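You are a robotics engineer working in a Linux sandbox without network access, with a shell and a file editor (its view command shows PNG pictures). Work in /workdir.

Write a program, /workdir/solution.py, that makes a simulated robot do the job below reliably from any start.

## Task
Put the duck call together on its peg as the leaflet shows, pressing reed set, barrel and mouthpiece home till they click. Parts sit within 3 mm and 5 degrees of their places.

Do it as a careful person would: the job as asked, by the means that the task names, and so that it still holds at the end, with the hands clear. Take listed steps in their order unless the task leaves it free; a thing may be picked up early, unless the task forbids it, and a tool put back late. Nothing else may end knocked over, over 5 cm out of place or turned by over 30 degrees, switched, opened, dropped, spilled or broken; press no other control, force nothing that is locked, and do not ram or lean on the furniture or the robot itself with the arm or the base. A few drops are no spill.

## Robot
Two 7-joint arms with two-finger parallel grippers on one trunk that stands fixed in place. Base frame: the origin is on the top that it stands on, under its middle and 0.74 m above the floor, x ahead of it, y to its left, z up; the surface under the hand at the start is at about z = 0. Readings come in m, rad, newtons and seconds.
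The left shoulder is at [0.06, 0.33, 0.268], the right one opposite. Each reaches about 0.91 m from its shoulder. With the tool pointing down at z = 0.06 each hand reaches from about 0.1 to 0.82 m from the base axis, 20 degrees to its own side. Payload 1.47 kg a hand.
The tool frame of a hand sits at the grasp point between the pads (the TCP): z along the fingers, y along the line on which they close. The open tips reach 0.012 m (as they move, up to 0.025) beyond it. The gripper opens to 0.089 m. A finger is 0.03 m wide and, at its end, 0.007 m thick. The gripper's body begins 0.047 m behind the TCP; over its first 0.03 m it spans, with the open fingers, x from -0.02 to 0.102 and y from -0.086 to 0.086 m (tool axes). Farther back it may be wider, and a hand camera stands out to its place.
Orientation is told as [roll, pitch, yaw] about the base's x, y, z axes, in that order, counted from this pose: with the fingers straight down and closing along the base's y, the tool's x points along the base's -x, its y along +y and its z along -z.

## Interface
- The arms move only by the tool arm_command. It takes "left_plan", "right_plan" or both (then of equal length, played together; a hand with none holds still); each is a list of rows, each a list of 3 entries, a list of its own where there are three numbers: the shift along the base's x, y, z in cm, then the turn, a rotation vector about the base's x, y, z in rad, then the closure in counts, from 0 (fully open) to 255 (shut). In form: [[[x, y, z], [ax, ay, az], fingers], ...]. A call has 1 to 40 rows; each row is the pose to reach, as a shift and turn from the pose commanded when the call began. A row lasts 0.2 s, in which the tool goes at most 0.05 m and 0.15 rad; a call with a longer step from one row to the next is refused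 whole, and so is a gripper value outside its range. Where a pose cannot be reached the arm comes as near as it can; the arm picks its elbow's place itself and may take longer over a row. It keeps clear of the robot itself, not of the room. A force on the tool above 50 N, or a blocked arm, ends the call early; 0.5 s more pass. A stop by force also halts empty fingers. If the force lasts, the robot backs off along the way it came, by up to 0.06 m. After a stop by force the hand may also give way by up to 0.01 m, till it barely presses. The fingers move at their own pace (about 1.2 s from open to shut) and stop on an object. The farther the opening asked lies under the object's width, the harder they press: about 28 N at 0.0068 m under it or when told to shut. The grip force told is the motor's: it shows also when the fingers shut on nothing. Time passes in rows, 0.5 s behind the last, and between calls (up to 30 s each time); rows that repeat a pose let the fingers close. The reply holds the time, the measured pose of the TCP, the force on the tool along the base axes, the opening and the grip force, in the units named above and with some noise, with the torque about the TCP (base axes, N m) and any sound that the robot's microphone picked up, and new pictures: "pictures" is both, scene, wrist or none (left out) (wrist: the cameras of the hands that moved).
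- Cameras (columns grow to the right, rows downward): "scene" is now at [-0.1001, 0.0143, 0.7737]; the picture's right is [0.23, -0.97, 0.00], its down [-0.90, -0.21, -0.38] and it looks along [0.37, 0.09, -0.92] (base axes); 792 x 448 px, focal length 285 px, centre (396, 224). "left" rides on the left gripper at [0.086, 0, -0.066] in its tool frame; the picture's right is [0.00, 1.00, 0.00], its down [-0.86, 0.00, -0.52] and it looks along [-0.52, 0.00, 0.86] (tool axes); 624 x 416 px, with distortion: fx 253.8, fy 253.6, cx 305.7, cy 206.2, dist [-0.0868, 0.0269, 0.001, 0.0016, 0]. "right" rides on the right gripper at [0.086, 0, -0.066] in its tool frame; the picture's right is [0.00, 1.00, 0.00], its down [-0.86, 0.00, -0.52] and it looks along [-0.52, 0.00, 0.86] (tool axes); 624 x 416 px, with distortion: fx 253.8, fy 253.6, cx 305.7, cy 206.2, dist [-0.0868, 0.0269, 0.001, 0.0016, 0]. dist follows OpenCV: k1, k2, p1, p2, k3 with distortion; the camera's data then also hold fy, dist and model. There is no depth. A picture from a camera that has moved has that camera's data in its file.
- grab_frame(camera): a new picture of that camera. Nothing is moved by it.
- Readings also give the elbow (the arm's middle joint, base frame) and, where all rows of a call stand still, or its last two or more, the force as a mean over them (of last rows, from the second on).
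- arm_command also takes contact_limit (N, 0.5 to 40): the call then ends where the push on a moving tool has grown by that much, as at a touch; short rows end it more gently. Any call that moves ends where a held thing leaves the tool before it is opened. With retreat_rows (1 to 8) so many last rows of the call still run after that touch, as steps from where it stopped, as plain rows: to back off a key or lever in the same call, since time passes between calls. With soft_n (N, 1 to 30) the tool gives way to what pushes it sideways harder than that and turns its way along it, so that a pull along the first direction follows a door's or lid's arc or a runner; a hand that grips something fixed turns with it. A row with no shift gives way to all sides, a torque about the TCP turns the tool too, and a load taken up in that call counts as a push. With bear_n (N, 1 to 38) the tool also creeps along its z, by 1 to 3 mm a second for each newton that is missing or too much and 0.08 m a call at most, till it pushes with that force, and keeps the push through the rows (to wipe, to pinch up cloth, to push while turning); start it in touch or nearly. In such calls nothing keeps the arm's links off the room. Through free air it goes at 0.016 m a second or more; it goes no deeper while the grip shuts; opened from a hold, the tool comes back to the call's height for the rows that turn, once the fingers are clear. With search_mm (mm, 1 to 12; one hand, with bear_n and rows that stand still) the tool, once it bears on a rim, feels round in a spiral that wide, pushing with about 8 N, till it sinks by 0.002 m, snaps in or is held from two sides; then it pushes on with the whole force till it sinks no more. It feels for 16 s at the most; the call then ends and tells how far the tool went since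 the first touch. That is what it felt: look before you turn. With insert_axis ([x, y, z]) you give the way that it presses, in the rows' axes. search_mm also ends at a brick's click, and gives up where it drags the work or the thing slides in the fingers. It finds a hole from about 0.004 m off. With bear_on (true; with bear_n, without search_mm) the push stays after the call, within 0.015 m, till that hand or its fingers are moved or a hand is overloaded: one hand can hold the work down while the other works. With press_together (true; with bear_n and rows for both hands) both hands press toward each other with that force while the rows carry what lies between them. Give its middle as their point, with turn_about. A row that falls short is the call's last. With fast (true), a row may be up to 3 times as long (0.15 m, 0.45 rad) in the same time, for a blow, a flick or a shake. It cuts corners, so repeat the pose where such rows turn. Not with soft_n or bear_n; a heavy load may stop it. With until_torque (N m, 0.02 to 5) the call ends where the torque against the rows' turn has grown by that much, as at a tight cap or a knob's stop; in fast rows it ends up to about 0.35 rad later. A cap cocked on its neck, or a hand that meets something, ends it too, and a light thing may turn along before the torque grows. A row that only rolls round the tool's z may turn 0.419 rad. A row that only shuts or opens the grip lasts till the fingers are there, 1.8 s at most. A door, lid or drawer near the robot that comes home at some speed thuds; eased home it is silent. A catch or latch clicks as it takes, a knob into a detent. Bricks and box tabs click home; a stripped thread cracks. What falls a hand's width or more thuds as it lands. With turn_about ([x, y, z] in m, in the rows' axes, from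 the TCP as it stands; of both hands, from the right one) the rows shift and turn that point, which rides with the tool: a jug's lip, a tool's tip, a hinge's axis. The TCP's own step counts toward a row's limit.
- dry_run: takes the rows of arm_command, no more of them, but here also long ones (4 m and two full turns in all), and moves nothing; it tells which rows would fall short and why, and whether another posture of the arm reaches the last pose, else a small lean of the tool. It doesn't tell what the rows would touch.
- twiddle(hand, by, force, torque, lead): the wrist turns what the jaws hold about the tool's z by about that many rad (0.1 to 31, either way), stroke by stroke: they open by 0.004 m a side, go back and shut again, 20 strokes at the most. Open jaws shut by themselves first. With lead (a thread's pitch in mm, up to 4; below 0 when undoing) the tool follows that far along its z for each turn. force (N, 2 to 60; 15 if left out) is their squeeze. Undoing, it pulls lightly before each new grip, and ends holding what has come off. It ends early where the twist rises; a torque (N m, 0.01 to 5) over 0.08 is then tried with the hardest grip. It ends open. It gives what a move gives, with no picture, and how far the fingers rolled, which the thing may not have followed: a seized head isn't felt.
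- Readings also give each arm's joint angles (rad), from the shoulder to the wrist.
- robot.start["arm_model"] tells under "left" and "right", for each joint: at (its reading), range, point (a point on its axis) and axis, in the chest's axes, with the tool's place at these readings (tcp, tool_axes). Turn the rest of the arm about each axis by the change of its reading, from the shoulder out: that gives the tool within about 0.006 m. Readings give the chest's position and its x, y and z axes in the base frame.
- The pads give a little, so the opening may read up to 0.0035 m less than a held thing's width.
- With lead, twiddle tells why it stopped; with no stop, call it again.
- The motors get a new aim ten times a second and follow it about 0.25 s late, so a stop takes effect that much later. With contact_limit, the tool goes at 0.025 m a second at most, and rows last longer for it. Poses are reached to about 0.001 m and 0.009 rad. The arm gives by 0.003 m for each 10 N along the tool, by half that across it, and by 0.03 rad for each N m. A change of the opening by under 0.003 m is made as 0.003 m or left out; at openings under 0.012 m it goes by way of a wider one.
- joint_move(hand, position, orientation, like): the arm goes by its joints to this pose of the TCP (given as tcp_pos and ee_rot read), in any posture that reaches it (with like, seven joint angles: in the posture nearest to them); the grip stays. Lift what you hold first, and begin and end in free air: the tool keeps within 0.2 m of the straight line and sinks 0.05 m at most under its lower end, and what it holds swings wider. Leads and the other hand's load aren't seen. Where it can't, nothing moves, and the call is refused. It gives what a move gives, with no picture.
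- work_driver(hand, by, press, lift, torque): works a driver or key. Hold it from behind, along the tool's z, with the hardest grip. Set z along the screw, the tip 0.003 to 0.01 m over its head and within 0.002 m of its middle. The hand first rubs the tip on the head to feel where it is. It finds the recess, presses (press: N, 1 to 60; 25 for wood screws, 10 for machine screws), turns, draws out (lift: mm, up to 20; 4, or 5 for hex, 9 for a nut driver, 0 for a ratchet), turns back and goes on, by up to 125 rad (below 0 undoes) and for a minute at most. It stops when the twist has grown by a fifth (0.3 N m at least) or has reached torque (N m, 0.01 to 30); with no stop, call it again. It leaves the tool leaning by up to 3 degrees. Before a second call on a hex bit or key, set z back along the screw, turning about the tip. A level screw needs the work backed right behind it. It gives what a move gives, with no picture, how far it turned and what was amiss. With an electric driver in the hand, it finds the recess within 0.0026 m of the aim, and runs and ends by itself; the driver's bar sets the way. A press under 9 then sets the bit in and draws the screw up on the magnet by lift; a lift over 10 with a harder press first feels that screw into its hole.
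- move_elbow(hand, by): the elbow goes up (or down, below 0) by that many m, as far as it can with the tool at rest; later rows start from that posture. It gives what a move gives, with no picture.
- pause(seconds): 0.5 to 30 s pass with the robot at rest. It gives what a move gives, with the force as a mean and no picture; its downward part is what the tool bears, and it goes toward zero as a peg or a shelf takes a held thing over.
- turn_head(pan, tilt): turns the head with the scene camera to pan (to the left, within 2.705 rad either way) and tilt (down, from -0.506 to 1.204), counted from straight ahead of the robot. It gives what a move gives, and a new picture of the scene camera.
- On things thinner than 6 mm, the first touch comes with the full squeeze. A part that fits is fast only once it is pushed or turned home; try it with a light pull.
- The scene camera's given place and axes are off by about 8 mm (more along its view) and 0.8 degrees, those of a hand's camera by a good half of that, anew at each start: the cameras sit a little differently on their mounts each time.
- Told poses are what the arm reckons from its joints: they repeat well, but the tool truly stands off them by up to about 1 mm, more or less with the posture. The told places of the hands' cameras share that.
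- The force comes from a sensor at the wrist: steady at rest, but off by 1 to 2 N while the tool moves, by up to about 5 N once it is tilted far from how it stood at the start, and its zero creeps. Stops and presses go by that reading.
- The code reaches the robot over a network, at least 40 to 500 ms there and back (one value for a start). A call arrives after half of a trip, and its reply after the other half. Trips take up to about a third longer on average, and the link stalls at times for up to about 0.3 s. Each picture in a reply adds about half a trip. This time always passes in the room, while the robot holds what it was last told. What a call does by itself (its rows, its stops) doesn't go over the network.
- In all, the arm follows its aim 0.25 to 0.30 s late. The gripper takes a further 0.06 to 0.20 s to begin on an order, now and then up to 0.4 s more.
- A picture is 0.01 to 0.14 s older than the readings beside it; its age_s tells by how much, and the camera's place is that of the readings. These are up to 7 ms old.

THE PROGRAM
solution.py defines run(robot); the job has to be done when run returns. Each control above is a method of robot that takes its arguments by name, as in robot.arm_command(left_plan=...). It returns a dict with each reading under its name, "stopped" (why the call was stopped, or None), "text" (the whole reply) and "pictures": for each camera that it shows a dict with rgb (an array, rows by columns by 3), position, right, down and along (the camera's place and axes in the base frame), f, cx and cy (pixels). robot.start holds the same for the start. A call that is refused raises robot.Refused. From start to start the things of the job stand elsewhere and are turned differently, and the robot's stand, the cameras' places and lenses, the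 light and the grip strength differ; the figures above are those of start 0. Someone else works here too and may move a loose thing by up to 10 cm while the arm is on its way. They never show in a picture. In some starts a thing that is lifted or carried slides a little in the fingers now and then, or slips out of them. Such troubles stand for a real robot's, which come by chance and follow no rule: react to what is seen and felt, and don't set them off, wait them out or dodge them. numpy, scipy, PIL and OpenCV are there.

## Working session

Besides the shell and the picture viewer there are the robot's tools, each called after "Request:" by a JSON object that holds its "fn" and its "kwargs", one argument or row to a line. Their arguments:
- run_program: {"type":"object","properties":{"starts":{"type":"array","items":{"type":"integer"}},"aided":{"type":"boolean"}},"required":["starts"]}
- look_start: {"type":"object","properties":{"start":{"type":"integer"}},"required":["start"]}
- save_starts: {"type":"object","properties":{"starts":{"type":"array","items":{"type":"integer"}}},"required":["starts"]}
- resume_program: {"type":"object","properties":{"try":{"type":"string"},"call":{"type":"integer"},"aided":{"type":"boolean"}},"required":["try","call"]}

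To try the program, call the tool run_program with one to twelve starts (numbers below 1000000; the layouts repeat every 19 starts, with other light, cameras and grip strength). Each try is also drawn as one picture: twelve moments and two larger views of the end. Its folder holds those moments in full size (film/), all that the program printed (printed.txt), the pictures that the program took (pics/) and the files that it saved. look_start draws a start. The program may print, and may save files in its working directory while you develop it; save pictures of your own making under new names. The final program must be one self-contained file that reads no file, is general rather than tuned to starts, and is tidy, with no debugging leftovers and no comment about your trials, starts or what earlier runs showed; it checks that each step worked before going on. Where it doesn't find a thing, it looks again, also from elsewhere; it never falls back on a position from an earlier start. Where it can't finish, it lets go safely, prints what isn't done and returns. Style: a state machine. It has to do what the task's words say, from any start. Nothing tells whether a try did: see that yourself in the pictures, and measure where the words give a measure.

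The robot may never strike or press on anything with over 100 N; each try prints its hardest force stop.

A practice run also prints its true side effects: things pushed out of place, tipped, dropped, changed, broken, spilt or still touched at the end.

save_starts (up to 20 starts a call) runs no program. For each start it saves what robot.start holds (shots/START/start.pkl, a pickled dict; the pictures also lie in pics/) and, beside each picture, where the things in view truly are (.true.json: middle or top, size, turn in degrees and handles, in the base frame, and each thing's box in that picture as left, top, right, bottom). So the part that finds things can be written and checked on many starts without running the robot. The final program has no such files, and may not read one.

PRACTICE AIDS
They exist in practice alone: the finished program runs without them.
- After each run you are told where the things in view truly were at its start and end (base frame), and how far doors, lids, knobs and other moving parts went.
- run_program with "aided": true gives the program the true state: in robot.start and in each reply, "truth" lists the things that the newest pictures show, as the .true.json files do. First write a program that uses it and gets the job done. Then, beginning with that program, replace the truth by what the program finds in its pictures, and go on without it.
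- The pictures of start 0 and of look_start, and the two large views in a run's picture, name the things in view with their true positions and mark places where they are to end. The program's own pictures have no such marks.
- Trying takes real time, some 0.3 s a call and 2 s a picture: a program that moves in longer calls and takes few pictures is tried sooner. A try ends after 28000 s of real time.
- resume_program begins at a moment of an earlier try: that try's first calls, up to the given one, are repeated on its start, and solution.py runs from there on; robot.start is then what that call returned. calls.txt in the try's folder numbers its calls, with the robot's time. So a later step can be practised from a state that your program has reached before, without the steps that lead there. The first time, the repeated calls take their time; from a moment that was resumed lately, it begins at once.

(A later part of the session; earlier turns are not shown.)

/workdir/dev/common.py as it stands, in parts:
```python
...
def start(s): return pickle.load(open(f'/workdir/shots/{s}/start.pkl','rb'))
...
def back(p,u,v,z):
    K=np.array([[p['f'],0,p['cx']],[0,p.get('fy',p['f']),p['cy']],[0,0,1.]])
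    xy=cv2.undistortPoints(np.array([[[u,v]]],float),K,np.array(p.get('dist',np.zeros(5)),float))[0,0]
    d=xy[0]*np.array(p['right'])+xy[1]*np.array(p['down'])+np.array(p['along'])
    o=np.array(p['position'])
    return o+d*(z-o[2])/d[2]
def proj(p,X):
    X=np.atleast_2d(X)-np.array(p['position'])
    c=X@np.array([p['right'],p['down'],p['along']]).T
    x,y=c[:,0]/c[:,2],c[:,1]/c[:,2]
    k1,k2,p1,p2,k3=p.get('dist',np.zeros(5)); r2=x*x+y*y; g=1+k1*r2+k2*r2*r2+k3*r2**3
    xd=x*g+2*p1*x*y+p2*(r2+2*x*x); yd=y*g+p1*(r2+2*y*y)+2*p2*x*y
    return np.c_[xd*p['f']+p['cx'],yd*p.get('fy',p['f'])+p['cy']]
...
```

View /workdir/view/a.png

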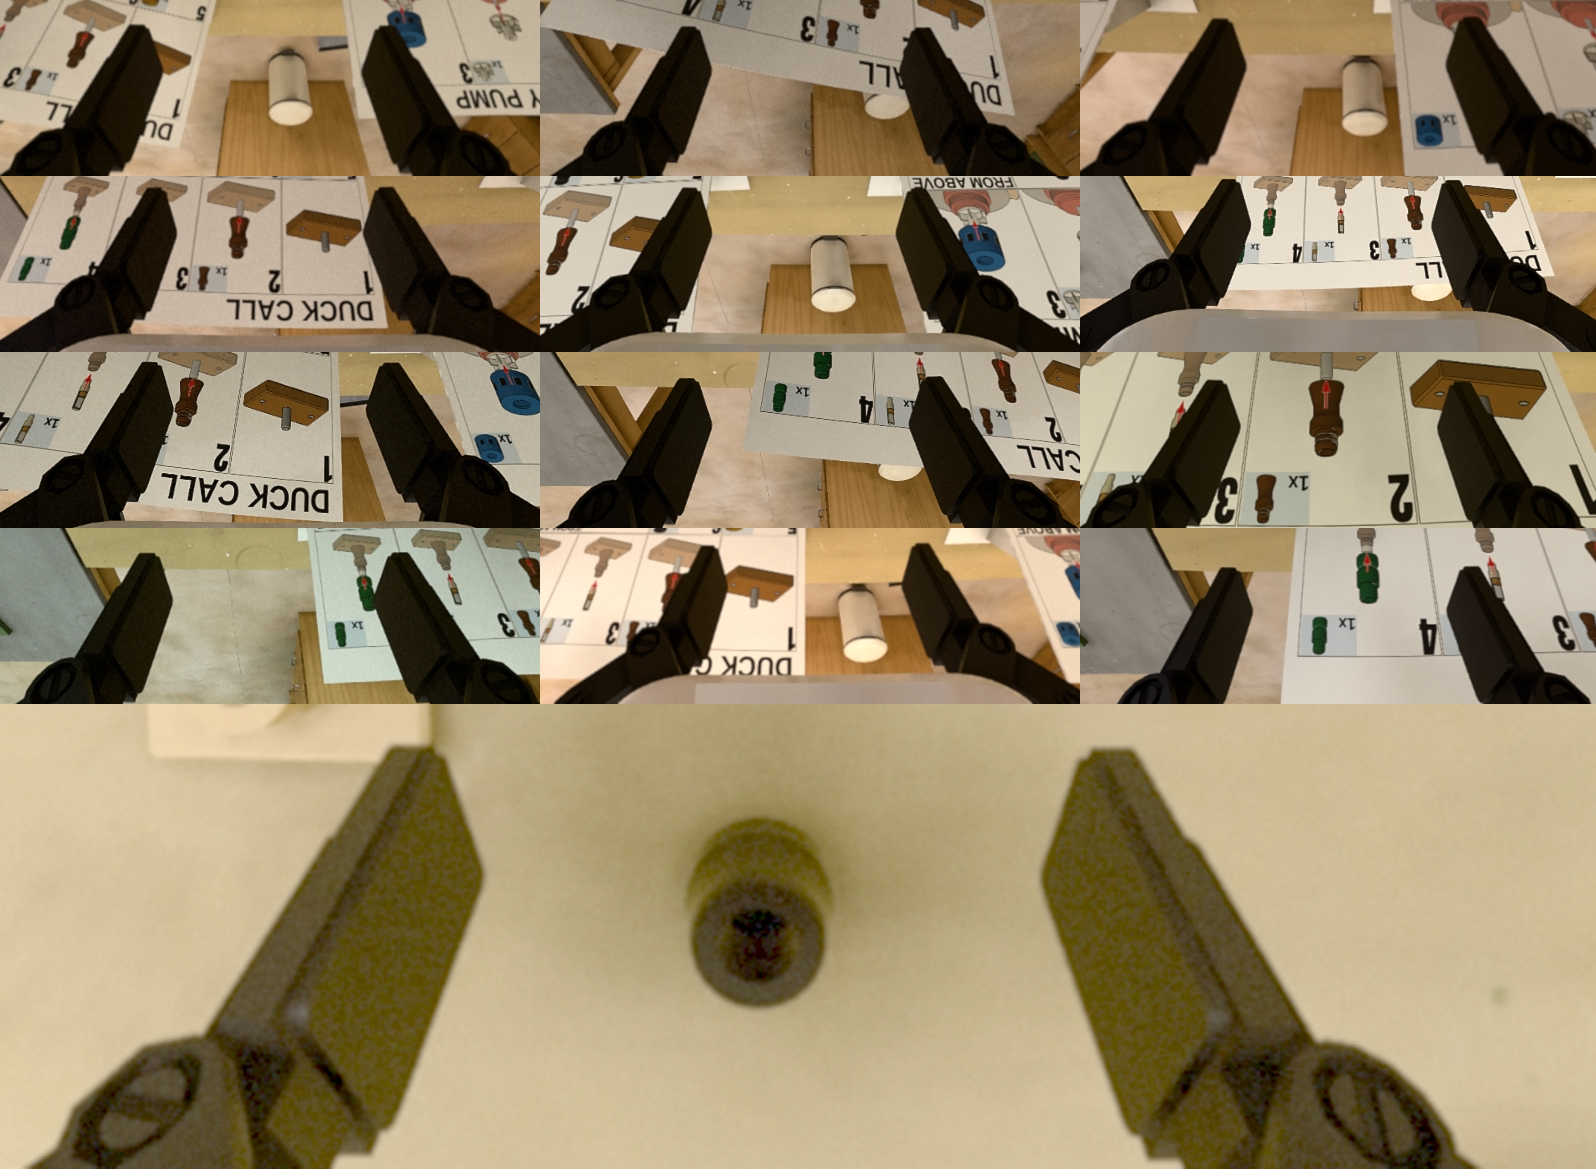

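```bash
cd /workdir; mkdir -p dev/src; cat > dev/src/00_head.py <<'EOF'
"""Puts the duck call together on its peg: insert, reed set, barrel, band, mouthpiece.

Lengths are in metres and angles in radians, in the robot's base frame unless said otherwise.
"""
import cv2
import numpy as np
from scipy import ndimage
from scipy.spatial.transform import Rotation

HANDS = ("left", "right")
SIDE = {"left": 1.0, "right": -1.0}
X, Y, Z = np.eye(3)
DOWN = np.diag([-1.0, 1.0, -1.0])      # tool axes with the fingers down, closing along y
MM = 0.001
DEG = np.pi / 180


# ---------------------------------------------------------------- geometry

def turn(vector):
    """Rotation matrix of a rotation vector."""
    return Rotation.from_rotvec(vector).as_matrix()


def turn_of(matrix):
    """Rotation vector of a rotation matrix."""
    return Rotation.from_matrix(matrix).as_rotvec()


def unit(v):
    return v / np.linalg.norm(v, axis=-1, keepdims=True)


def angle_between(a, b):
    return float(np.arccos(np.clip(unit(a) @ unit(b), -1, 1)))


def swing(a, b):
    """The least rotation that takes direction a to direction b."""
    axis = np.cross(a, b)
    if np.linalg.norm(axis) < 1e-9:
        axis = np.cross(a, X if abs(a[0]) < 0.9 else Y)
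    return turn(unit(axis) * angle_between(a, b))


def wrap(angle):
    return (angle + np.pi) % (2 * np.pi) - np.pi


class Pose:
    """A frame: origin p, and axes as the columns of R."""

    def __init__(self, p=(0, 0, 0), R=np.eye(3)):
        self.p, self.R = np.array(p, float), np.array(R, float)

    def __matmul__(self, other):
        return Pose(self.p + self.R @ other.p, self.R @ other.R)

    def __call__(self, points):
        return np.asarray(points) @ self.R.T + self.p

    def inverse(self):
        return Pose(-self.R.T @ self.p, self.R.T)

    def shifted(self, by):
        return Pose(self.p + by, self.R)

    def turned(self, vector, about):
        R = turn(vector)
        return Pose(about + R @ (self.p - about), R @ self.R)

    @property
    def axis(self):
        return self.R[:, 2]


EOF
cat > dev/src/10_kin.py <<'EOF'
# ---------------------------------------------------------------- arm model

OPEN = 0.0888


def tip_reach(opening):
    """How far the finger tips lie beyond the TCP; the fingers swing on an arc as they close."""
    return np.sqrt(0.055 ** 2 - (0.0355 - (OPEN - opening) / 2) ** 2) - 0.030


def hand_balls(opening):
    """The hand as balls (x, y, z, radius) in the tool frame."""
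    tip, half = tip_reach(opening), opening / 2
    balls = [(0.083, y, -0.068, 0.021) for y in (-0.01, 0.01)]
    balls += [(0.07, 0, -0.1, 0.02), (0.05, 0, -0.13, 0.02), (0, 0, -0.16, 0.045)]
    for s in (-1, 1):
        balls += [(x, s * (half + 0.0035), tip - z, 0.0045)
                  for x in (-0.011, 0, 0.011) for z in (0.0045, 0.012, 0.02)]
        balls += [(x, s * (half + 0.005), tip - z, 0.007)
                  for x in (-0.009, 0.009) for z in (0.028, 0.04)]
        balls += [(0, s * (half + 0.02), tip - 0.06, 0.019),
                  (0, s * (half / 2 + 0.042), tip - 0.082, 0.021),
                  (0, s * 0.02, -0.095, 0.04), (0, s * 0.012, -0.125, 0.04)]
    return np.array(balls)


class Kinematics:
    """One arm's forward and inverse kinematics, for many postures at once."""

    # (joint that carries the ball, its centre from the shoulder with the arm straight up, radius)
    BALLS = [(1, (0, 0, 0), 0.06), (1, (0, 0, 0.1), 0.06), (2, (0, 0, 0.2), 0.055),
             (2, (0.0525, 0, 0.293), 0.085), (3, (-0.025, 0, 0.36), 0.055),
             (3, (-0.025, 0, 0.43), 0.05), (4, (-0.025, 0, 0.5), 0.05),
             (4, (-0.025, 0, 0.57), 0.055), (4, (-0.025, 0, 0.6355), 0.065),
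             (5, (-0.101, 0, 0.625), 0.05), (5, (-0.101, 0, 0.68), 0.047)]

    def __init__(self, start, hand):
        model = start["arm_model"][hand]
        chest = Pose(start["chest position"], np.transpose(start["chest axes"]))
        self.low, self.high = np.transpose(model["range"])
        self.points = chest(model["point"])
        self.axes = unit(np.array(model["axis"]) @ chest.R.T)
        tool = chest @ Pose(model["tcp"], turn(turn_of(np.transpose(model["tool_axes"]))))
        self.tool = tool
        R, t = self.links(-np.array([model["at"]]))
        self.tool = Pose(t[0, 6], R[0, 6]) @ tool
        self.points = np.einsum("jab,jb->ja", R[0], self.points) + t[0]
        self.axes = np.einsum("jab,jb->ja", R[0], self.axes)
        self.shoulder = self.points[1]
        self.carrier = [b[0] for b in self.BALLS]
        self.centres = self.shoulder + np.array([b[1] for b in self.BALLS])
        self.radii = np.array([b[2] for b in self.BALLS])

    def links(self, q):
        """Rigid motion (R, t) of each link for postures q (n x 7)."""
        R, t = np.eye(3)[None], np.zeros((1, 3))
        Rs, ts = [], []
        for j in range(7):
            K = np.cross(np.eye(3), self.axes[j])
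            a = q[:, j, None, None]
            own = np.eye(3) + np.sin(a) * K + (1 - np.cos(a)) * (K @ K)
            t = t + (R @ (self.points[j] - own @ self.points[j])[..., None])[..., 0]
            R = R @ own
            Rs.append(R)
            ts.append(t)
        return np.stack(Rs, 1), np.stack(ts, 1)

    def pose(self, q):
        R, t = self.links(np.array([q]))
        return Pose(t[0, 6], R[0, 6]) @ self.tool

    def solve(self, poses, seeds, rounds=40):
        """Postures near the seeds that reach the poses, and which of them do."""
        goal_p, goal_R = np.array([g.p for g in poses]), np.array([g.R for g in poses])
        q = np.array(seeds, float)
        for _ in range(rounds):
            R, t = self.links(q)
            p = R[:, 6] @ self.tool.p + t[:, 6]
            twist = turn_of(goal_R @ (R[:, 6] @ self.tool.R).transpose(0, 2, 1))
            error = np.hstack([goal_p - p, 0.3 * twist])
            reached = np.linalg.norm(error, axis=1) < 2e-4
            if reached.all():
                break
            axes = np.einsum("njab,jb->nja", R, self.axes)
            points = np.einsum("njab,jb->nja", R, self.points) + t
            J = np.concatenate([np.cross(axes, p[:, None] - points), 0.3 * axes], 2)
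            gram = J.transpose(0, 2, 1) @ J + 2e-4 * np.eye(6)
            step = (J @ np.linalg.solve(gram, error[..., None]))[..., 0]
            step *= 0.5 / np.maximum(np.abs(step).max(1, keepdims=True), 0.5)
            q = np.clip(q + step, self.low + 0.04, self.high - 0.04)
        return q, reached

    def balls(self, q, carried):
        """Ball centres (n x m x 3) and radii of the arm, followed by the carried balls."""
        R, t = self.links(q)
        arm = np.einsum("njab,jb->nja", R[:, self.carrier], self.centres) + t[:, self.carrier]
        hand = self.tool(carried[:, :3]) @ R[:, 6].transpose(0, 2, 1) + t[:, 6, None]
        return np.concatenate([arm, hand], 1), np.r_[self.radii, carried[:, 3]]

    def slack(self, q):
        """How far each posture is from its nearest joint limit."""
        return np.minimum(q - self.low, self.high - q).min(-1)


EOF
cat > dev/t1.py <<'EOF'
import sys; sys.path.insert(0,'dev')
from common import *
exec(open('dev/src/00_head.py').read()+open('dev/src/10_kin.py').read())
np.set_printoptions(precision=4,suppress=True,linewidth=200)
out=[]
for s in (1,13,3,16):
    d=start(s); p=d['pictures']['scene']; im=cv2.resize(p['rgb'],None,fx=1.2,fy=1.2)
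    for h in HANDS:
        k=Kinematics(d,h); q=np.array(d[h+'_joint angles']); P=k.pose(q); print(P.p-d[h+'_tcp_pos'])
        C,r=k.balls(q[None],hand_balls(OPEN))
        uv=proj(p,C[0]); dep=(C[0]-p['position'])@p['along']
        for (u,v),z,rr in zip(uv,dep,r):
            if z>0.05: cv2.circle(im,(int(u*1.2),int(v*1.2)),int(1.2*p['f']*rr/z),(255,0,255),1,cv2.LINE_AA)
    out.append(im)
cv2.imwrite('view/a.png',np.vstack([np.hstack(out[i:i+2]) for i in (0,2)])[:,:,::-1])
import time; t=time.time(); q,ok=k.solve([Pose([0.2,0,0.1],turn(Z*a)@DOWN) for a in np.linspace(-3,3,300)],np.tile(q,(300,1))); print(time.time()-t,ok.mean())
EOF
python3 dev/t1.py
```

```text
[-0.0002  0.0002  0.0001]
[-0.      0.0003 -0.0001]
[0.0001 0.0003 0.    ]
[ 0.0006 -0.0001  0.0004]
[ 0.0001 -0.0001  0.0003]
[ 0.0006 -0.0002 -0.    ]
[-0.      0.0001 -0.0002]
[ 0.0005 -0.0005  0.0001]
0.05376887321472168 0.6566666666666666
```

View /workdir/view/a.png

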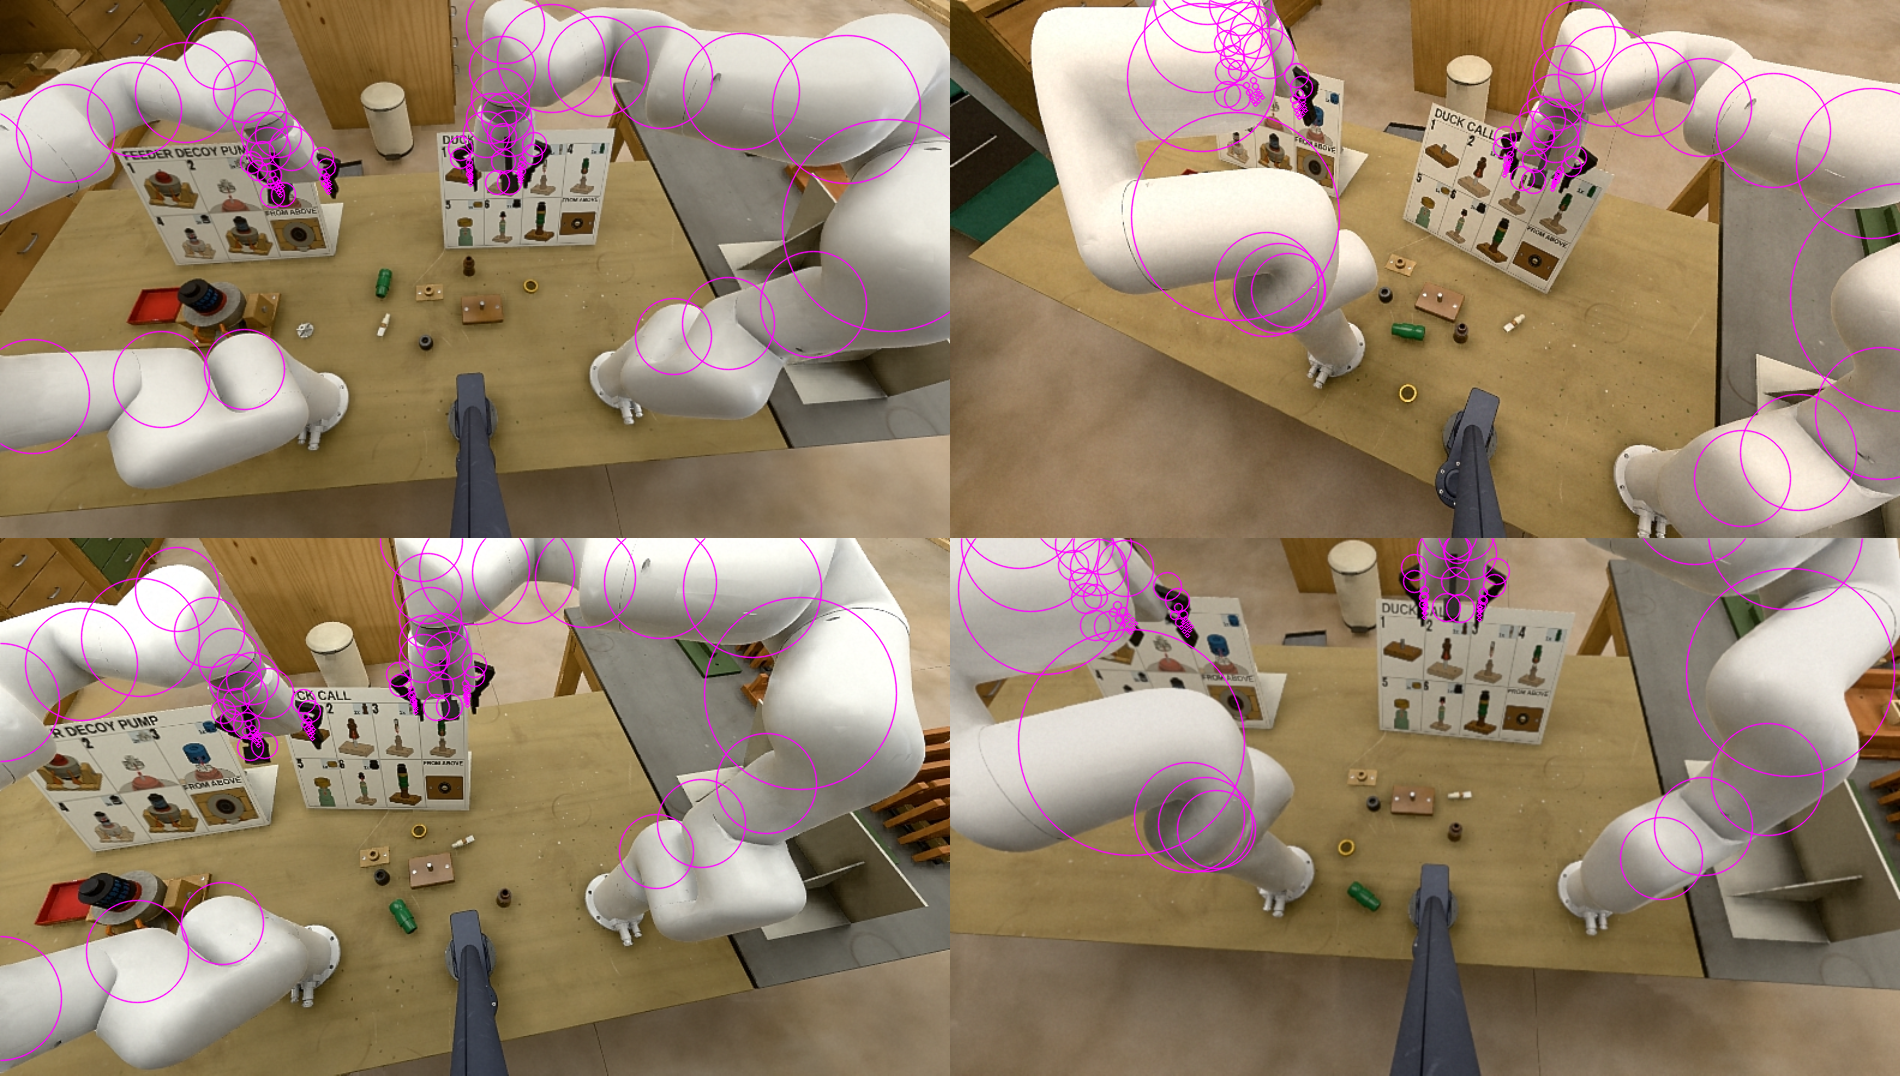

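```bash
cd /workdir; python3 - <<'EOF'
s=open('dev/src/10_kin.py').read()
a=s.index("    # (joint that carries"); b=s.index("    def __init__(self, start, hand)")
s=s[:a]+'''    # Joint that carries the ball; its centre (ahead, outward, up) from the shoulder with the arm
    # straight up; its radius.
    BALLS = [(1, (0, 0, 0), 0.055), (1, (0, -0.075, 0), 0.055), (1, (0, -0.075, 0.09), 0.055),
             (1, (0, 0, 0.12), 0.055), (2, (0, 0, 0.21), 0.052), (2, (0.0525, 0, 0.293), 0.06),
             (3, (0.0525, 0.08, 0.293), 0.055), (3, (-0.025, 0.08, 0.34), 0.055),
             (3, (-0.025, 0, 0.37), 0.052), (3, (-0.025, 0, 0.44), 0.045),
             (4, (-0.025, 0, 0.51), 0.045), (4, (-0.025, 0.04, 0.57), 0.04),
             (4, (-0.025, 0.055, 0.6355), 0.045), (5, (-0.025, 0, 0.6355), 0.048),
             (5, (-0.101, 0, 0.615), 0.048), (5, (-0.101, 0, 0.68), 0.045)]

'''+s[b:]
s=s.replace("self.shoulder + np.array([b[1] for b in self.BALLS])","self.shoulder + np.array([b[1] for b in self.BALLS]) * (1, SIDE[hand], 1)")
open('dev/src/10_kin.py','w').write(s)
EOF
sed -i 's/for s in (1,13,3,16)/for s in (1,13,7,16)/' dev/t1.py; python3 dev/t1.py >/dev/null; python3 -c "
from PIL import Image; i=Image.open('/workdir/view/a.png'); i.resize((i.width*3//4,i.height*3//4)).save('/workdir/view/a.png')"
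```

```text
(no output)
```

View /workdir/view/a.png

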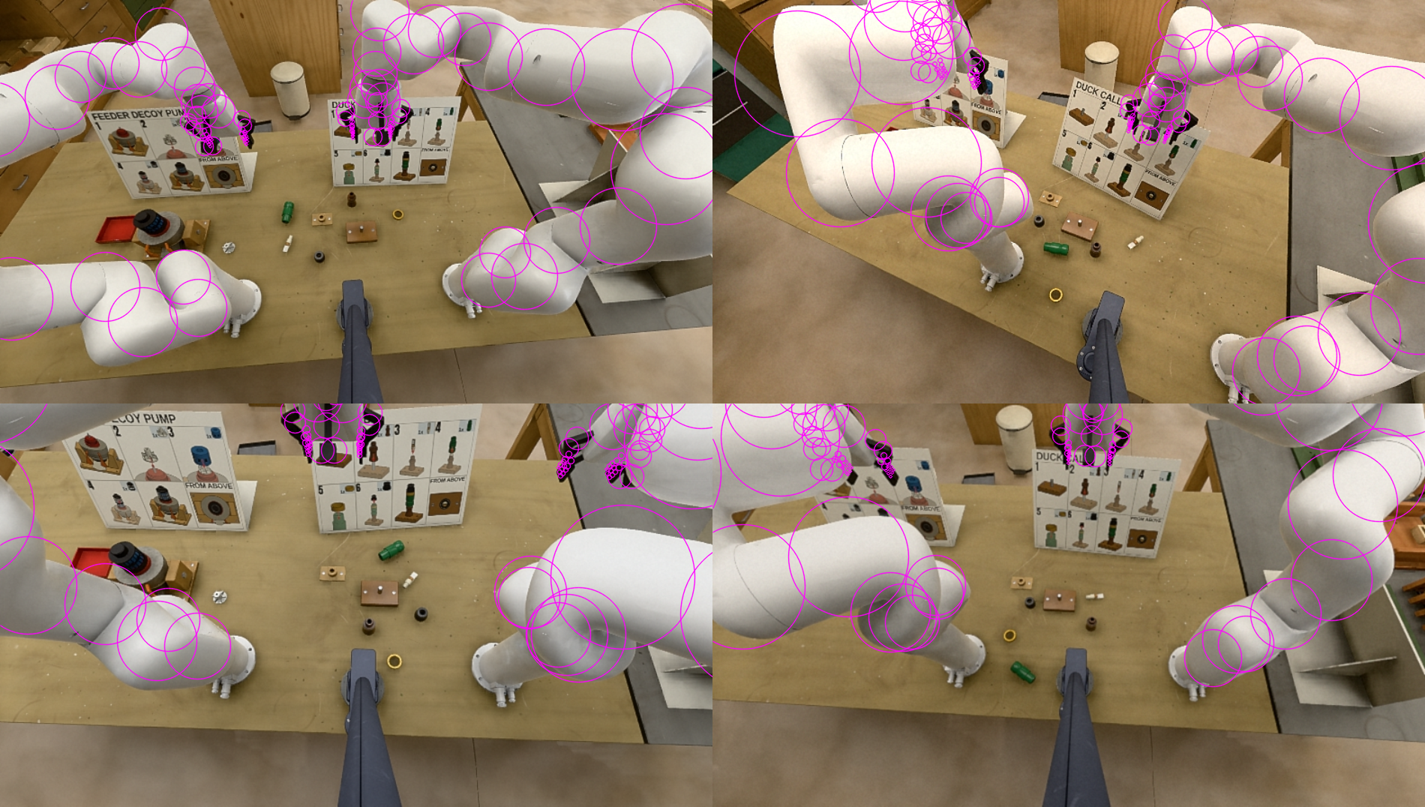

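```bash
cd /workdir; python3 - <<'EOF'
s=open('dev/src/10_kin.py').read()
s=s.replace("(1, (0, -0.075, 0.09), 0.055)","(1, (0, -0.075, 0.115), 0.06)")
open('dev/src/10_kin.py','w').write(s)
EOF
cat > dev/src/20_world.py <<'EOF'
# ---------------------------------------------------------------- obstacles

class Box:
    def __init__(self, pose, low, high):
        self.back = pose.inverse()
        self.middle, self.half = np.add(low, high) / 2, np.subtract(high, low) / 2

    def distance(self, points):
        d = np.abs(self.back(points) - self.middle) - self.half
        return np.linalg.norm(np.maximum(d, 0), axis=-1) + np.minimum(d.max(-1), 0)


class Drum:
    """A cylinder from a to b."""

    def __init__(self, a, b, radius):
        a, b = np.array(a, float), np.array(b, float)
        self.middle, self.axis = (a + b) / 2, unit(b - a)
        self.half, self.radius = np.linalg.norm(b - a) / 2, radius

    def distance(self, points):
        d = points - self.middle
        along = d @ self.axis
        out = np.sqrt(np.maximum((d * d).sum(-1) - along ** 2, 0)) - self.radius
        end = np.abs(along) - self.half
        inside = np.minimum(np.maximum(out, end), 0)
        return np.hypot(np.maximum(out, 0), np.maximum(end, 0)) + inside


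MAST = [Drum((0, 0, 0), (0, 0, 0.046), 0.051), Drum((0, 0, 0), (0, 0, 0.09), 0.036),
        Box(Pose(), (-0.08, -0.023, 0.088), (0.078, 0.023, 0.116)),
        Drum((-0.01, 0, 0.11), (-0.13, 0, 0.75), 0.022),
        Drum((-0.11, 0, 0.7), (-0.11, 0, 0.9), 0.09)]
COLUMNS = [Drum((0.06, y, 0), (0.06, y, top), radius)
           for y in (-0.33, 0.33) for top, radius in ((0.012, 0.064), (0.2, 0.048))]


EOF
cat > dev/src/30_arm.py <<'EOF'
# ---------------------------------------------------------------- moving an arm

class Setback(Exception):
    """A step did not work; the state machine decides what to do about it."""


class Rig:
    """The robot with its newest readings, and what is known to be in its way."""

    def __init__(self, robot):
        self.robot, self.reading = robot, robot.start
        self.obstacles = {}
        self.arms = {hand: Arm(self, hand) for hand in HANDS}

    def call(self, control, **arguments):
        self.reading = getattr(self.robot, control)(**arguments)
        return self.reading


class Arm:
    TRAVEL_GAP = 0.012

    def __init__(self, rig, hand):
        self.rig, self.hand = rig, hand
        self.model = Kinematics(rig.robot.start, hand)
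        self.closure = 0
        self.load = np.zeros((0, 4))        # what the hand holds, as balls in the tool frame
        self.random = np.random.default_rng(0)

    def read(self, name):
        return np.array(self.rig.reading[f"{self.hand}_{name}"], float)

    @property
    def pose(self):
        return Pose(self.read("tcp_pos"),
                    Rotation.from_euler("xyz", self.read("ee_rot")).as_matrix() @ DOWN)

    @property
    def q(self):
        return self.read("joint angles")

    @property
    def opening(self):
        return min(float(self.read("grip_width")), OPEN)

    @property
    def other(self):
        return self.rig.arms[HANDS[self.hand == "left"]]

    def carried(self):
        return np.vstack([hand_balls(self.opening), self.load])

    # -- planning

    def gap(self, q, carried=None, ignore=(), alone=False):
        """Least free space round the arm in each posture; bigger links are given more room."""
        carried = self.carried() if carried is None else carried
        centres, radii = self.model.balls(np.atleast_2d(q), carried)
        near = centres[..., 2].copy()
        for name, shapes in self.rig.obstacles.items():
            for shape in () if name in ignore else shapes:
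                near = np.minimum(near, shape.distance(centres))
        near -= 0.25 * radii
        for shape in MAST + COLUMNS:
            near[:, 4:] = np.minimum(near[:, 4:], shape.distance(centres[:, 4:]))
        gap = (near - radii).min(1)
        big = np.flatnonzero(radii > 0.018)
        wrist = big[big >= 12]
        pairs = [(centres[:, wrist], radii[wrist], centres[:, :5], radii[:5])]
        if not alone:
            theirs, their_radii = self.other.model.balls(self.other.q[None], self.other.carried())
            wide = their_radii > 0.018
            pairs.append((centres[:, big], radii[big], theirs[:, wide], their_radii[wide] + 0.03))
        for a, ra, b, rb in pairs:
            apart = np.linalg.norm(a[:, :, None] - b[:, None], axis=-1) - ra[:, None] - rb
            gap = np.minimum(gap, apart.min((1, 2)))
        return gap

    def postures(self, poses):
        """Postures that reach the poses: (index of the pose, posture), several for each."""
        seeds, index = [], []
        for i, pose in enumerate(poses):
            to = pose.p - 0.2 * pose.axis - self.model.shoulder
            heading = -SIDE[self.hand] * np.arctan2(to[1], to[0])
            for twist in (-0.9, 0.0, 0.9):
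                for wrist, roll in ((0, -2.0), (0, 0.0), (0, 2.0), (-1.5, 0.0), (1.5, 0.0)):
                    seeds.append((heading - twist, -0.3, twist, 2.4, wrist, 1.0, roll))
                    index.append(i)
        index = np.array(index)
        q, reached = self.model.solve([poses[i] for i in index], seeds)
        return index[reached], q[reached]

    def strain(self, q):
        """How awkward postures are: near a joint's limit, twisted, or with the elbow low."""
        elbow = self.model.balls(q, np.zeros((0, 4)))[0][:, 5, 2]
        return (6 * np.maximum(0.35 - self.model.slack(q), 0) + 0.25 * np.abs(q[:, 2])
                + 0.1 * np.abs(q[:, 4]) + 8 * np.maximum(0.45 - elbow, 0))

    def follow(self, q, goals, steps=4):
        """Postures (steps x n x 7) on straight ways from q to the goals; which ways succeed."""
        R, t = self.model.links(q)
        starts = [Pose(t[i, 6], R[i, 6]) @ self.model.tool for i in range(len(q))]
        twists = turn_of(np.array([g.R @ s.R.T for s, g in zip(starts, goals)]))
        way, fine = [], np.ones(len(q), bool)
        for share in np.arange(1, steps + 1) / steps:
            between = [Pose(s.p + share * (g.p - s.p), turned @ s.R)
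                       for s, g, turned in zip(starts, goals, turn(share * twists))]
            after, reached = self.model.solve(between, q, 12)
            fine &= reached & (np.abs(after - q).max(1) < 0.7)
            way.append(after)
            q = after
        return np.array(way), fine

    def route(self, goal, ignore=()):
        """Corner postures of a free way through joint space, or None."""
        start = self.q
        need = min(self.TRAVEL_GAP, self.gap([start, goal], ignore=ignore).min() - MM)

        def free(corners):
            for a, b in zip(corners, corners[1:]):
                count = int(np.abs(b - a).max() / 0.035) + 2
                if self.gap(np.linspace(a, b, count), ignore=ignore).min() < need:
                    return False
            return True

        if free([start, goal]):
            return [goal]
        ends = [self.model.pose(start), self.model.pose(goal)]
        raised = [Pose((*e.p[:2], max(e.p[2] + 0.03, height)), e.R)
                  for height in (0.15, 0.22, 0.3) for e in ends]
        above = self.model.solve(raised, [start, goal] * 3)[0].reshape(3, 2, 7)
        ways = [way for a, b in above for way in ([a], [b], [a, b])]
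        for spread in np.linspace(0.2, 1.0, 90):
            a, b = above[self.random.integers(3)]
            via = (a + b) / 2 + spread * self.random.normal(size=7) * (1, 0.7, 0.7, 0.7, 1, 1, 1)
            via = np.clip(via, self.model.low + 0.1, self.model.high - 0.1)
            if self.gap(via, ignore=ignore)[0] > need:
                ways += [[via], [a, via, b]]
        ways.sort(key=lambda w: np.linalg.norm(np.diff([start, *w, goal], axis=0), axis=1).sum())
        return next(([*w, goal] for w in ways if free([start, *w, goal])), None)

    # -- moving

    def travel(self, goal, ignore=()):
        """Goes through free air to a posture; tells whether it got there."""
        corners = self.route(goal, ignore)
        if corners is None:
            return False
        for corner in corners:
            start = self.q
            count = int(np.ceil((np.abs(corner - start) / (1, 1, 1, 1, 1.5, 1.5, 3)).max() + 1e-6))
            for q in np.linspace(start, corner, count + 1)[1:]:
                pose = self.model.pose(q)
                angles = Rotation.from_matrix(pose.R @ DOWN).as_euler("xyz")
                try:
                    reply = self.rig.call("joint_move", hand=self.hand, position=pose.p.tolist(),
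                                          orientation=angles.tolist(), like=q.tolist())
                except self.rig.robot.Refused:
                    return False
                if reply["stopped"] or np.abs(self.q - q).max() > 0.5:
                    return False
        return True

    def reach(self, poses, ignore=()):
        """Travels to whichever of the poses is easiest; returns that pose, or None."""
        index, q = self.postures(poses)
        if len(q):
            cost = self.strain(q) + 0.15 * np.abs(q - self.q).sum(1)
            cost[self.gap(q, ignore=ignore) < 0.008] = np.inf
            for k in np.argsort(cost)[:6]:
                if np.isfinite(cost[k]) and self.travel(q[k], ignore):
                    return poses[index[k]]
        return None

    def rows(self, goal, step, hold=0):
        here = self.pose
        shift, twist = goal.p - here.p, turn_of(goal.R @ here.R.T)
        count = int(np.ceil(max(np.linalg.norm(shift) / step, np.linalg.norm(twist) / 0.12, 1)))
        count = min(count, 40 - hold)
        shares = np.r_[np.arange(1, count + 1) / count, np.ones(hold)]
        return [[(100 * s * shift).tolist(), (s * twist).tolist(), self.closure] for s in shares]

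    def can_glide(self, goal):
        reply = self.rig.robot.dry_run(**{self.hand + "_plan": self.rows(goal, 0.02)})
        return "fall short" not in reply["text"]

    def glide(self, goal, step=0.025, hold=0, **options):
        """Moves the tool straight to a pose; returns the reply."""
        plan = {self.hand + "_plan": self.rows(goal, step, hold)}
        return self.rig.call("arm_command", pictures="none", **plan, **options)

    def settle(self, goal):
        """Glides to a pose and trims what error is left."""
        for _ in range(3):
            self.glide(goal, hold=1)
            here = self.pose
            if (np.linalg.norm(goal.p - here.p) < 0.4 * MM
                    and np.linalg.norm(turn_of(goal.R @ here.R.T)) < 0.006):
                break

    def grip(self, opening):
        self.closure = int(np.clip(round(255 * (1 - opening / OPEN)), 0, 255))
        self.rig.call("arm_command", pictures="none",
                      **{self.hand + "_plan": [[[0, 0, 0], [0, 0, 0], self.closure]] * 2})


EOF
cat > dev/build.sh <<'EOF'
#!/bin/bash
# build.sh [extra test file]: concatenates the sources (and a test driver) into solution.py
cd /workdir; cat dev/src/*.py $@ > solution.py; python3 -m py_compile solution.py
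EOF
chmod +x dev/build.sh
cat > dev/x_cal.py <<'EOF'
import pickle
np.set_printoptions(precision=4,suppress=True,linewidth=200)
MOUNT0=Pose((0.0865,0,-0.0661),np.array([[0,1,0],[-0.856,0,-0.517],[-0.517,0,0.856]]).T)
def truth_obstacles(rig):
    T=rig.robot.start['truth']
    for i,t in enumerate(T):
        c=np.array(t['centre'])
        if t['name']=='leaflet':
            F=Pose((c[0],c[1],0),turn(Z*(t['yaw']+90)*DEG))
            rig.obstacles[f'l{i}']=[Box(F@Pose((-0.097,0,0),turn(Y*np.arctan2(0.193,0.265))),(0,-0.21,0),(0.1,0.21,0.33))]
        else: rig.obstacles[f'o{i}']=[Drum((c[0],c[1],0),(c[0],c[1],t['foot_top_z'][1]),0.036)]
    rig.obstacles['mid']=[Box(Pose(),(0.1,-0.2,0),(0.3,0.2,0.06))]
def snap(arm,tag,log):
    r=arm.rig.call('grab_frame',camera=arm.hand) if False else arm.rig.robot.grab_frame(camera=arm.hand)
    log.append(dict(tag=tag,hand=arm.hand,pic=r['pictures'][arm.hand],pose=(arm.pose.p,arm.pose.R),q=arm.q,w=arm.opening,keys={k:v for k,v in r.items() if k not in('pictures',)}))
def cam_pose(target,dist,tilt,head):
    R=turn(Z*head)@turn(Y*(31.1*DEG-tilt))@DOWN
    along=R@MOUNT0.axis
    return Pose(np.array(target)-dist*along-R@MOUNT0.p,R)
def run(robot):
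    rig=Rig(robot); truth_obstacles(rig); log=[]
    park={h:Pose((0.27,0.47*SIDE[h],0.33),DOWN) for h in HANDS}
    for h in HANDS: print(h,'park',rig.arms[h].reach([park[h]]) is not None,rig.arms[h].q,rig.reading['time_s'])
    for h in HANDS:
        arm=rig.arms[h]
        for dist,tilt,head in [(0.3,0,0),(0.24,31,0),(0.24,31,45),(0.24,31,90),(0.24,31,135),(0.24,31,180),(0.24,31,-45),(0.24,31,-90),(0.2,10,-60),(0.2,10,60),(0.22,50,-70),(0.22,50,70),(0.33,15,20)]:
            P=cam_pose((0.26,0.03,0),dist,tilt*DEG,head*DEG)
            ok=arm.reach([P])
            print(h,dist,tilt,head,ok is not None,arm.q,(arm.pose.p-P.p)*1000,rig.reading['time_s'])
            if ok: rig.call('pause',seconds=0.5); snap(arm,'cal',log)
        arm.reach([park[h]])
    print(log[0]['keys']['text'])
    pickle.dump(log,open('log.pkl','wb'))
EOF
dev/build.sh dev/x_cal.py
```

```text
(no output)
```

Request:
{"fn": "run_program", "kwargs": {
  "starts": [0],
  "aided": true
}}

```text
start 0: the program ran to its end; ended at 176 s after 101 calls; force stops 0; side effects: none; picture: runs/005_start0/film.png
truly, at the start (base frame, m): call insert middle [0.212, -0.217, 0.032], turned -142.0 degrees; brass band middle [0.068, 0.06, 0.006], turned 17.0 degrees; reed set middle [0.191, 0.151, 0.008], turned 43.0 degrees; call barrel middle [0.224, 0.238, 0.016], turned -121.0 degrees; mouthpiece middle [0.313, 0.252, 0.014], turned 105.0 degrees; leaflet middle [0.506, 0.007, 0.133], turned -107.0 degrees; pump cover middle [0.22, 0.61, 0.139], turned -90.0 degrees; new impeller middle [0.18, 0.44, 0.012], turned -90.0 degrees; leaflet middle [0.489, 0.61, 0.133], turned -90.0 degrees
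truly, at the end (base frame, m): call insert middle [0.212, -0.217, 0.032], turned -142.0 degrees; brass band middle [0.068, 0.06, 0.006], turned 17.0 degrees; reed set middle [0.191, 0.151, 0.008], turned 43.0 degrees; call barrel middle [0.224, 0.238, 0.016], turned -121.0 degrees; mouthpiece middle [0.313, 0.252, 0.014], turned 105.0 degrees; pump cover middle [0.22, 0.61, 0.139], turned -90.0 degrees; new impeller middle [0.18, 0.44, 0.012], turned -90.0 degrees; leaflet middle [0.489, 0.61, 0.133], turned -90.0 degrees; leaflet middle [0.14, -0.761, 0.133], turned 0.0 degrees
0.24 31 45 True [ 1.115 -0.204 -0.035  2.532 -0.005  0.815 -1.269] [-0.0989  0.0011  0.1946] 29.0
left 0.24 31 90 True [ 1.012 -0.127  0.023  2.456  0.005  0.815 -0.538] [-0.1    -0.2633 -0.1054] 32.4
left 0.24 31 135 True [ 0.916 -0.113  0.047  2.44   0.009  0.817  0.173] [-0.2011  0.3011  0.2946] 35.7
left 0.24 31 180 True [ 0.82  -0.166  0.082  2.494  0.017  0.81   0.894] [-0.2367  0.1     0.2946] 39.0
left 0.24 31 -45 True [ 1.682 -0.468 -0.679  2.667 -0.377  0.885 -2.623] [-0.1989  0.0989  0.0946] 46.3
left 0.24 31 -90 True [ 1.08  -0.349 -0.161  2.66  -0.077  0.831  2.55 ] [-0.4     0.0633 -0.1054] 55.5
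left 0.2 10 -60 True [-0.927 -0.593  1.813  2.149  0.51   1.29   2.662] [0.5656 0.1121 0.2626] 62.1
left 0.2 10 60 True [ 0.766 -0.218  0.017  2.705  0.616  0.649 -1.806] [-0.1344 -0.3121 -0.0374] 70.5
left 0.22 50 -70 True [ 0.435 -0.164  0.241  2.597 -2.662 -0.461 -0.951] [-0.1454  0.1812  0.193 ] 78.5
left 0.22 50 70 True [ 0.946  0.15   0.283  2.218 -0.29   1.058 -0.515] [-0.4454 -0.0812 -0.107 ] 84.6
left 0.33 15 20 True [ 0.929 -0.318 -0.044  2.356  0.269  1.208 -2.019] [ 0.051   0.016  -0.0183] 88.7
right 0.3 0 0 True [ 0.883  0.201 -0.11   1.894  0.393  1.466 -2.498] [-0.063   0.3    -0.6243] 104.8
right 0.24 31 0 True [ 1.086 -0.117  0.061  2.443  0.009  0.819 -2.002] [ 0.3367  0.1    -0.1054] 108.0
right 0.24 31 45 True [ 1.709 -0.222 -0.616  2.508 -0.169  0.824 -2.705] [ 0.4011 -0.0989 -0.5054] 111.2
right 0.24 31 90 True [ 1.241 -0.178 -0.223  2.505 -0.054  0.81   2.63 ] [-0.3    -0.3633 -0.4054] 120.6
right 0.24 31 135 True [ 0.998 -0.093 -0.023  2.419 -0.007  0.817  1.763] [ 0.0989 -0.0989 -0.4054] 124.1
right 0.24 31 180 True [ 1.009 -0.005 -0.017  2.321 -0.005  0.826  0.993] [-0.3367  0.     -0.4054] 127.4
right 0.24 31 -45 True [ 1.056 -0.033  0.093  2.351  0.003  0.819 -1.21 ] [-0.1989  0.1989  0.4946] 132.3
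right 0.24 31 -90 True [ 1.016  0.038  0.089  2.269 -0.005  0.836 -0.463] [ 0.      0.1633 -0.3054] 135.7
right 0.2 10 -60 True [ 0.922 -0.077 -0.019  2.571  0.632  0.597 -1.707] [ 0.6656 -0.3879 -0.1374] 139.5
right 0.2 10 60 True [ 0.262  0.483  0.892  1.957 -0.342  1.271 -2.855] [-0.3344  0.1879  0.1626] 144.6
right 0.22 50 -70 True [ 1.133  0.311  0.14   1.988 -0.265  1.127 -0.501] [ 0.4546 -0.0188 -0.107 ] 150.7
right 0.22 50 70 True [ 0.977 -0.363  0.084  2.92   0.325  0.269  2.683] [-0.3454 -0.0812 -0.207 ] 157.6
right 0.33 15 20 True [ 1.152 -0.07  -0.148  2.087  0.164  1.349 -2.541] [ 0.151  -0.284  -0.1183] 166.9
taken
```

```bash
cd /workdir; ls runs/005_start0; cat > dev/ba.py <<'EOF'
import sys; sys.path.insert(0,'dev')
from common import *
from scipy.optimize import least_squares
exec(open('dev/src/00_head.py').read())
np.set_printoptions(precision=3,suppress=True,linewidth=200)
MOUNT0=Pose((0.0865,0,-0.0661),turn(turn_of(np.array([[0,1,0],[-0.856,0,-0.517],[-0.517,0,0.856]]).T)))
def told(p): return Pose(p['position'],turn(turn_of(np.array([p['right'],p['down'],p['along']]).T)))
def undist(p,uv):
    K=np.array([[p['f'],0,p['cx']],[0,p['fy'],p['cy']],[0,0,1.]])
    xy=cv2.undistortPointsIter(np.array(uv,float).reshape(-1,1,2),K,np.array(p['dist'],float),None,None,(3,30,1e-9))[:,0]
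    return np.c_[xy,np.ones(len(xy))]
def matches(L):
    sift=cv2.SIFT_create(contrastThreshold=0.012,enable_precise_upscale=True); F=[]
    for e in L:
        g=cv2.cvtColor(e['pic']['rgb'],cv2.COLOR_RGB2GRAY); m=np.full(g.shape,255,np.uint8); m[235:,:235]=0; m[235:,375:]=0; m[375:]=0
        k,d=sift.detectAndCompute(g,m); F.append((undist(e['pic'],[x.pt for x in k]),d,np.array([x.size for x in k])))
    M=[]
    for i in range(len(L)):
        for j in range(i):
            mm=[a for a,b in cv2.BFMatcher().knnMatch(F[i][1],F[j][1],k=2) if a.distance<0.75*b.distance and F[i][2][a.queryIdx]<8]
            if len(mm)>4: M.append((i,j,F[i][0][[a.queryIdx for a in mm]],F[j][0][[a.trainIdx for a in mm]]))
    return M
def epi(C,M):
    out=[]
    for i,j,a,b in M:
        t=unit(C[j].p-C[i].p); A=a@C[i].R.T; B=b@C[j].R.T
        n1=np.cross(t,B)@C[i].R; n2=np.cross(t,A)@C[j].R
        out.append(254*(A*np.cross(t,B)).sum(1)/np.sqrt((n1[:,:2]**2).sum(1)+(n2[:,:2]**2).sum(1)))
    return np.concatenate(out)
def ba(L,src,M,per=0):
    T=[Pose(*e['pose']) if src=='tcp' else told(e['pic'])@MOUNT0.inverse() for e in L]
    def cams(x):
        m=Pose(MOUNT0.p+x[:3]*1e-3,turn(x[3:6]*DEG)@MOUNT0.R)
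        if per: return [Pose(t.p+x[6+6*i:9+6*i]*1e-3,turn(x[9+6*i:12+6*i]*DEG)@t.R)@m for i,t in enumerate(T)]
        return [t@m for t in T]
    x=np.zeros(6+6*len(L)*per)
    pri=np.tile([1/0.5]*3+[1/0.06]*3,len(L)*per)
    for sc in (4,1.5,0.5):
        r=least_squares(lambda x:np.r_[epi(cams(x),M),0.5*x[6:]*pri] if not per else np.r_[(lambda e:sc*np.sign(e)*np.sqrt(np.log1p((e/sc)**2)))(epi(cams(x),M)),0.6*x[6:]*pri],x,loss='cauchy' if not per else 'linear',f_scale=sc); x=r.x
    e=epi(cams(x),M); return x,np.median(np.abs(e)),(np.abs(e)<1).sum(),cams(x)
if __name__=='__main__':
  for run in sys.argv[1:]:
    log=pickle.load(open(run+'/log.pkl','rb')); res={}
    for h in HANDS:
        L=[e for e in log if e['hand']==h and e['tag']=='cal']
        mt=np.array([(lambda m:np.r_[(m.p-MOUNT0.p)*1e3,turn_of(m.R@MOUNT0.R.T)/DEG])(Pose(*e['pose']).inverse()@told(e['pic'])) for e in L])
        print(run,h,'told mount mean',mt.mean(0),'std',mt.std(0))
        M=matches(L)
        for src in ('tcp','cam'):
            x,med,n,_=ba(L,src,M); print('  ',src,x,round(med,3),n)
            x,med,n,C=ba(L,src,M,1); print('  ',src,'per',x[:6],round(med,3),n,x[6:].reshape(-1,6).std(0))
            res[h,src]=x[:6]
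    pickle.dump(res,open(run+'/ba.pkl','wb'))
EOF
time python3 dev/ba.py runs/005_start0
```

```text
calls.txt
film
film.png
log.pkl
pics
printed.txt
solution.py
runs/005_start0 left told mount mean [ 0.095  0.149 -0.234 -0.006 -0.022 -0.066] std [0.374 0.396 0.209 0.057 0.058 0.043]
   tcp [-2.588  1.561  8.439 -0.029 -0.26  -0.143] 10.7 677
   tcp per [-1.756  2.046  6.953  0.015 -0.248 -0.051] 10.674 743 [0.351 0.285 0.211 0.021 0.02  0.023]
   cam [-2.058  1.158  8.091 -0.052 -0.271 -0.242] 10.602 707
   cam per [-1.506  1.919  6.83  -0.001 -0.248 -0.029] 10.696 739 [0.238 0.283 0.193 0.02  0.015 0.02 ]
runs/005_start0 right told mount mean [ 0.203  0.156 -0.012 -0.027  0.005 -0.057] std [0.748 0.768 0.196 0.049 0.058 0.039]
   tcp [ 4.046  0.137  0.695  0.101 -0.133 -0.361] 15.41 627
   tcp per [ 3.596  0.09   1.308  0.088 -0.081 -0.339] 15.453 636 [0.137 0.136 0.17  0.015 0.013 0.025]
   cam [ 4.236  0.352  1.214  0.095 -0.178 -0.187] 15.47 619
   cam per [ 3.85   0.21   1.083  0.084 -0.076 -0.215] 15.352 638 [0.141 0.124 0.218 0.015 0.014 0.017]
real	2m11.171s
user	2m48.909s
sys	0m0.292s
```

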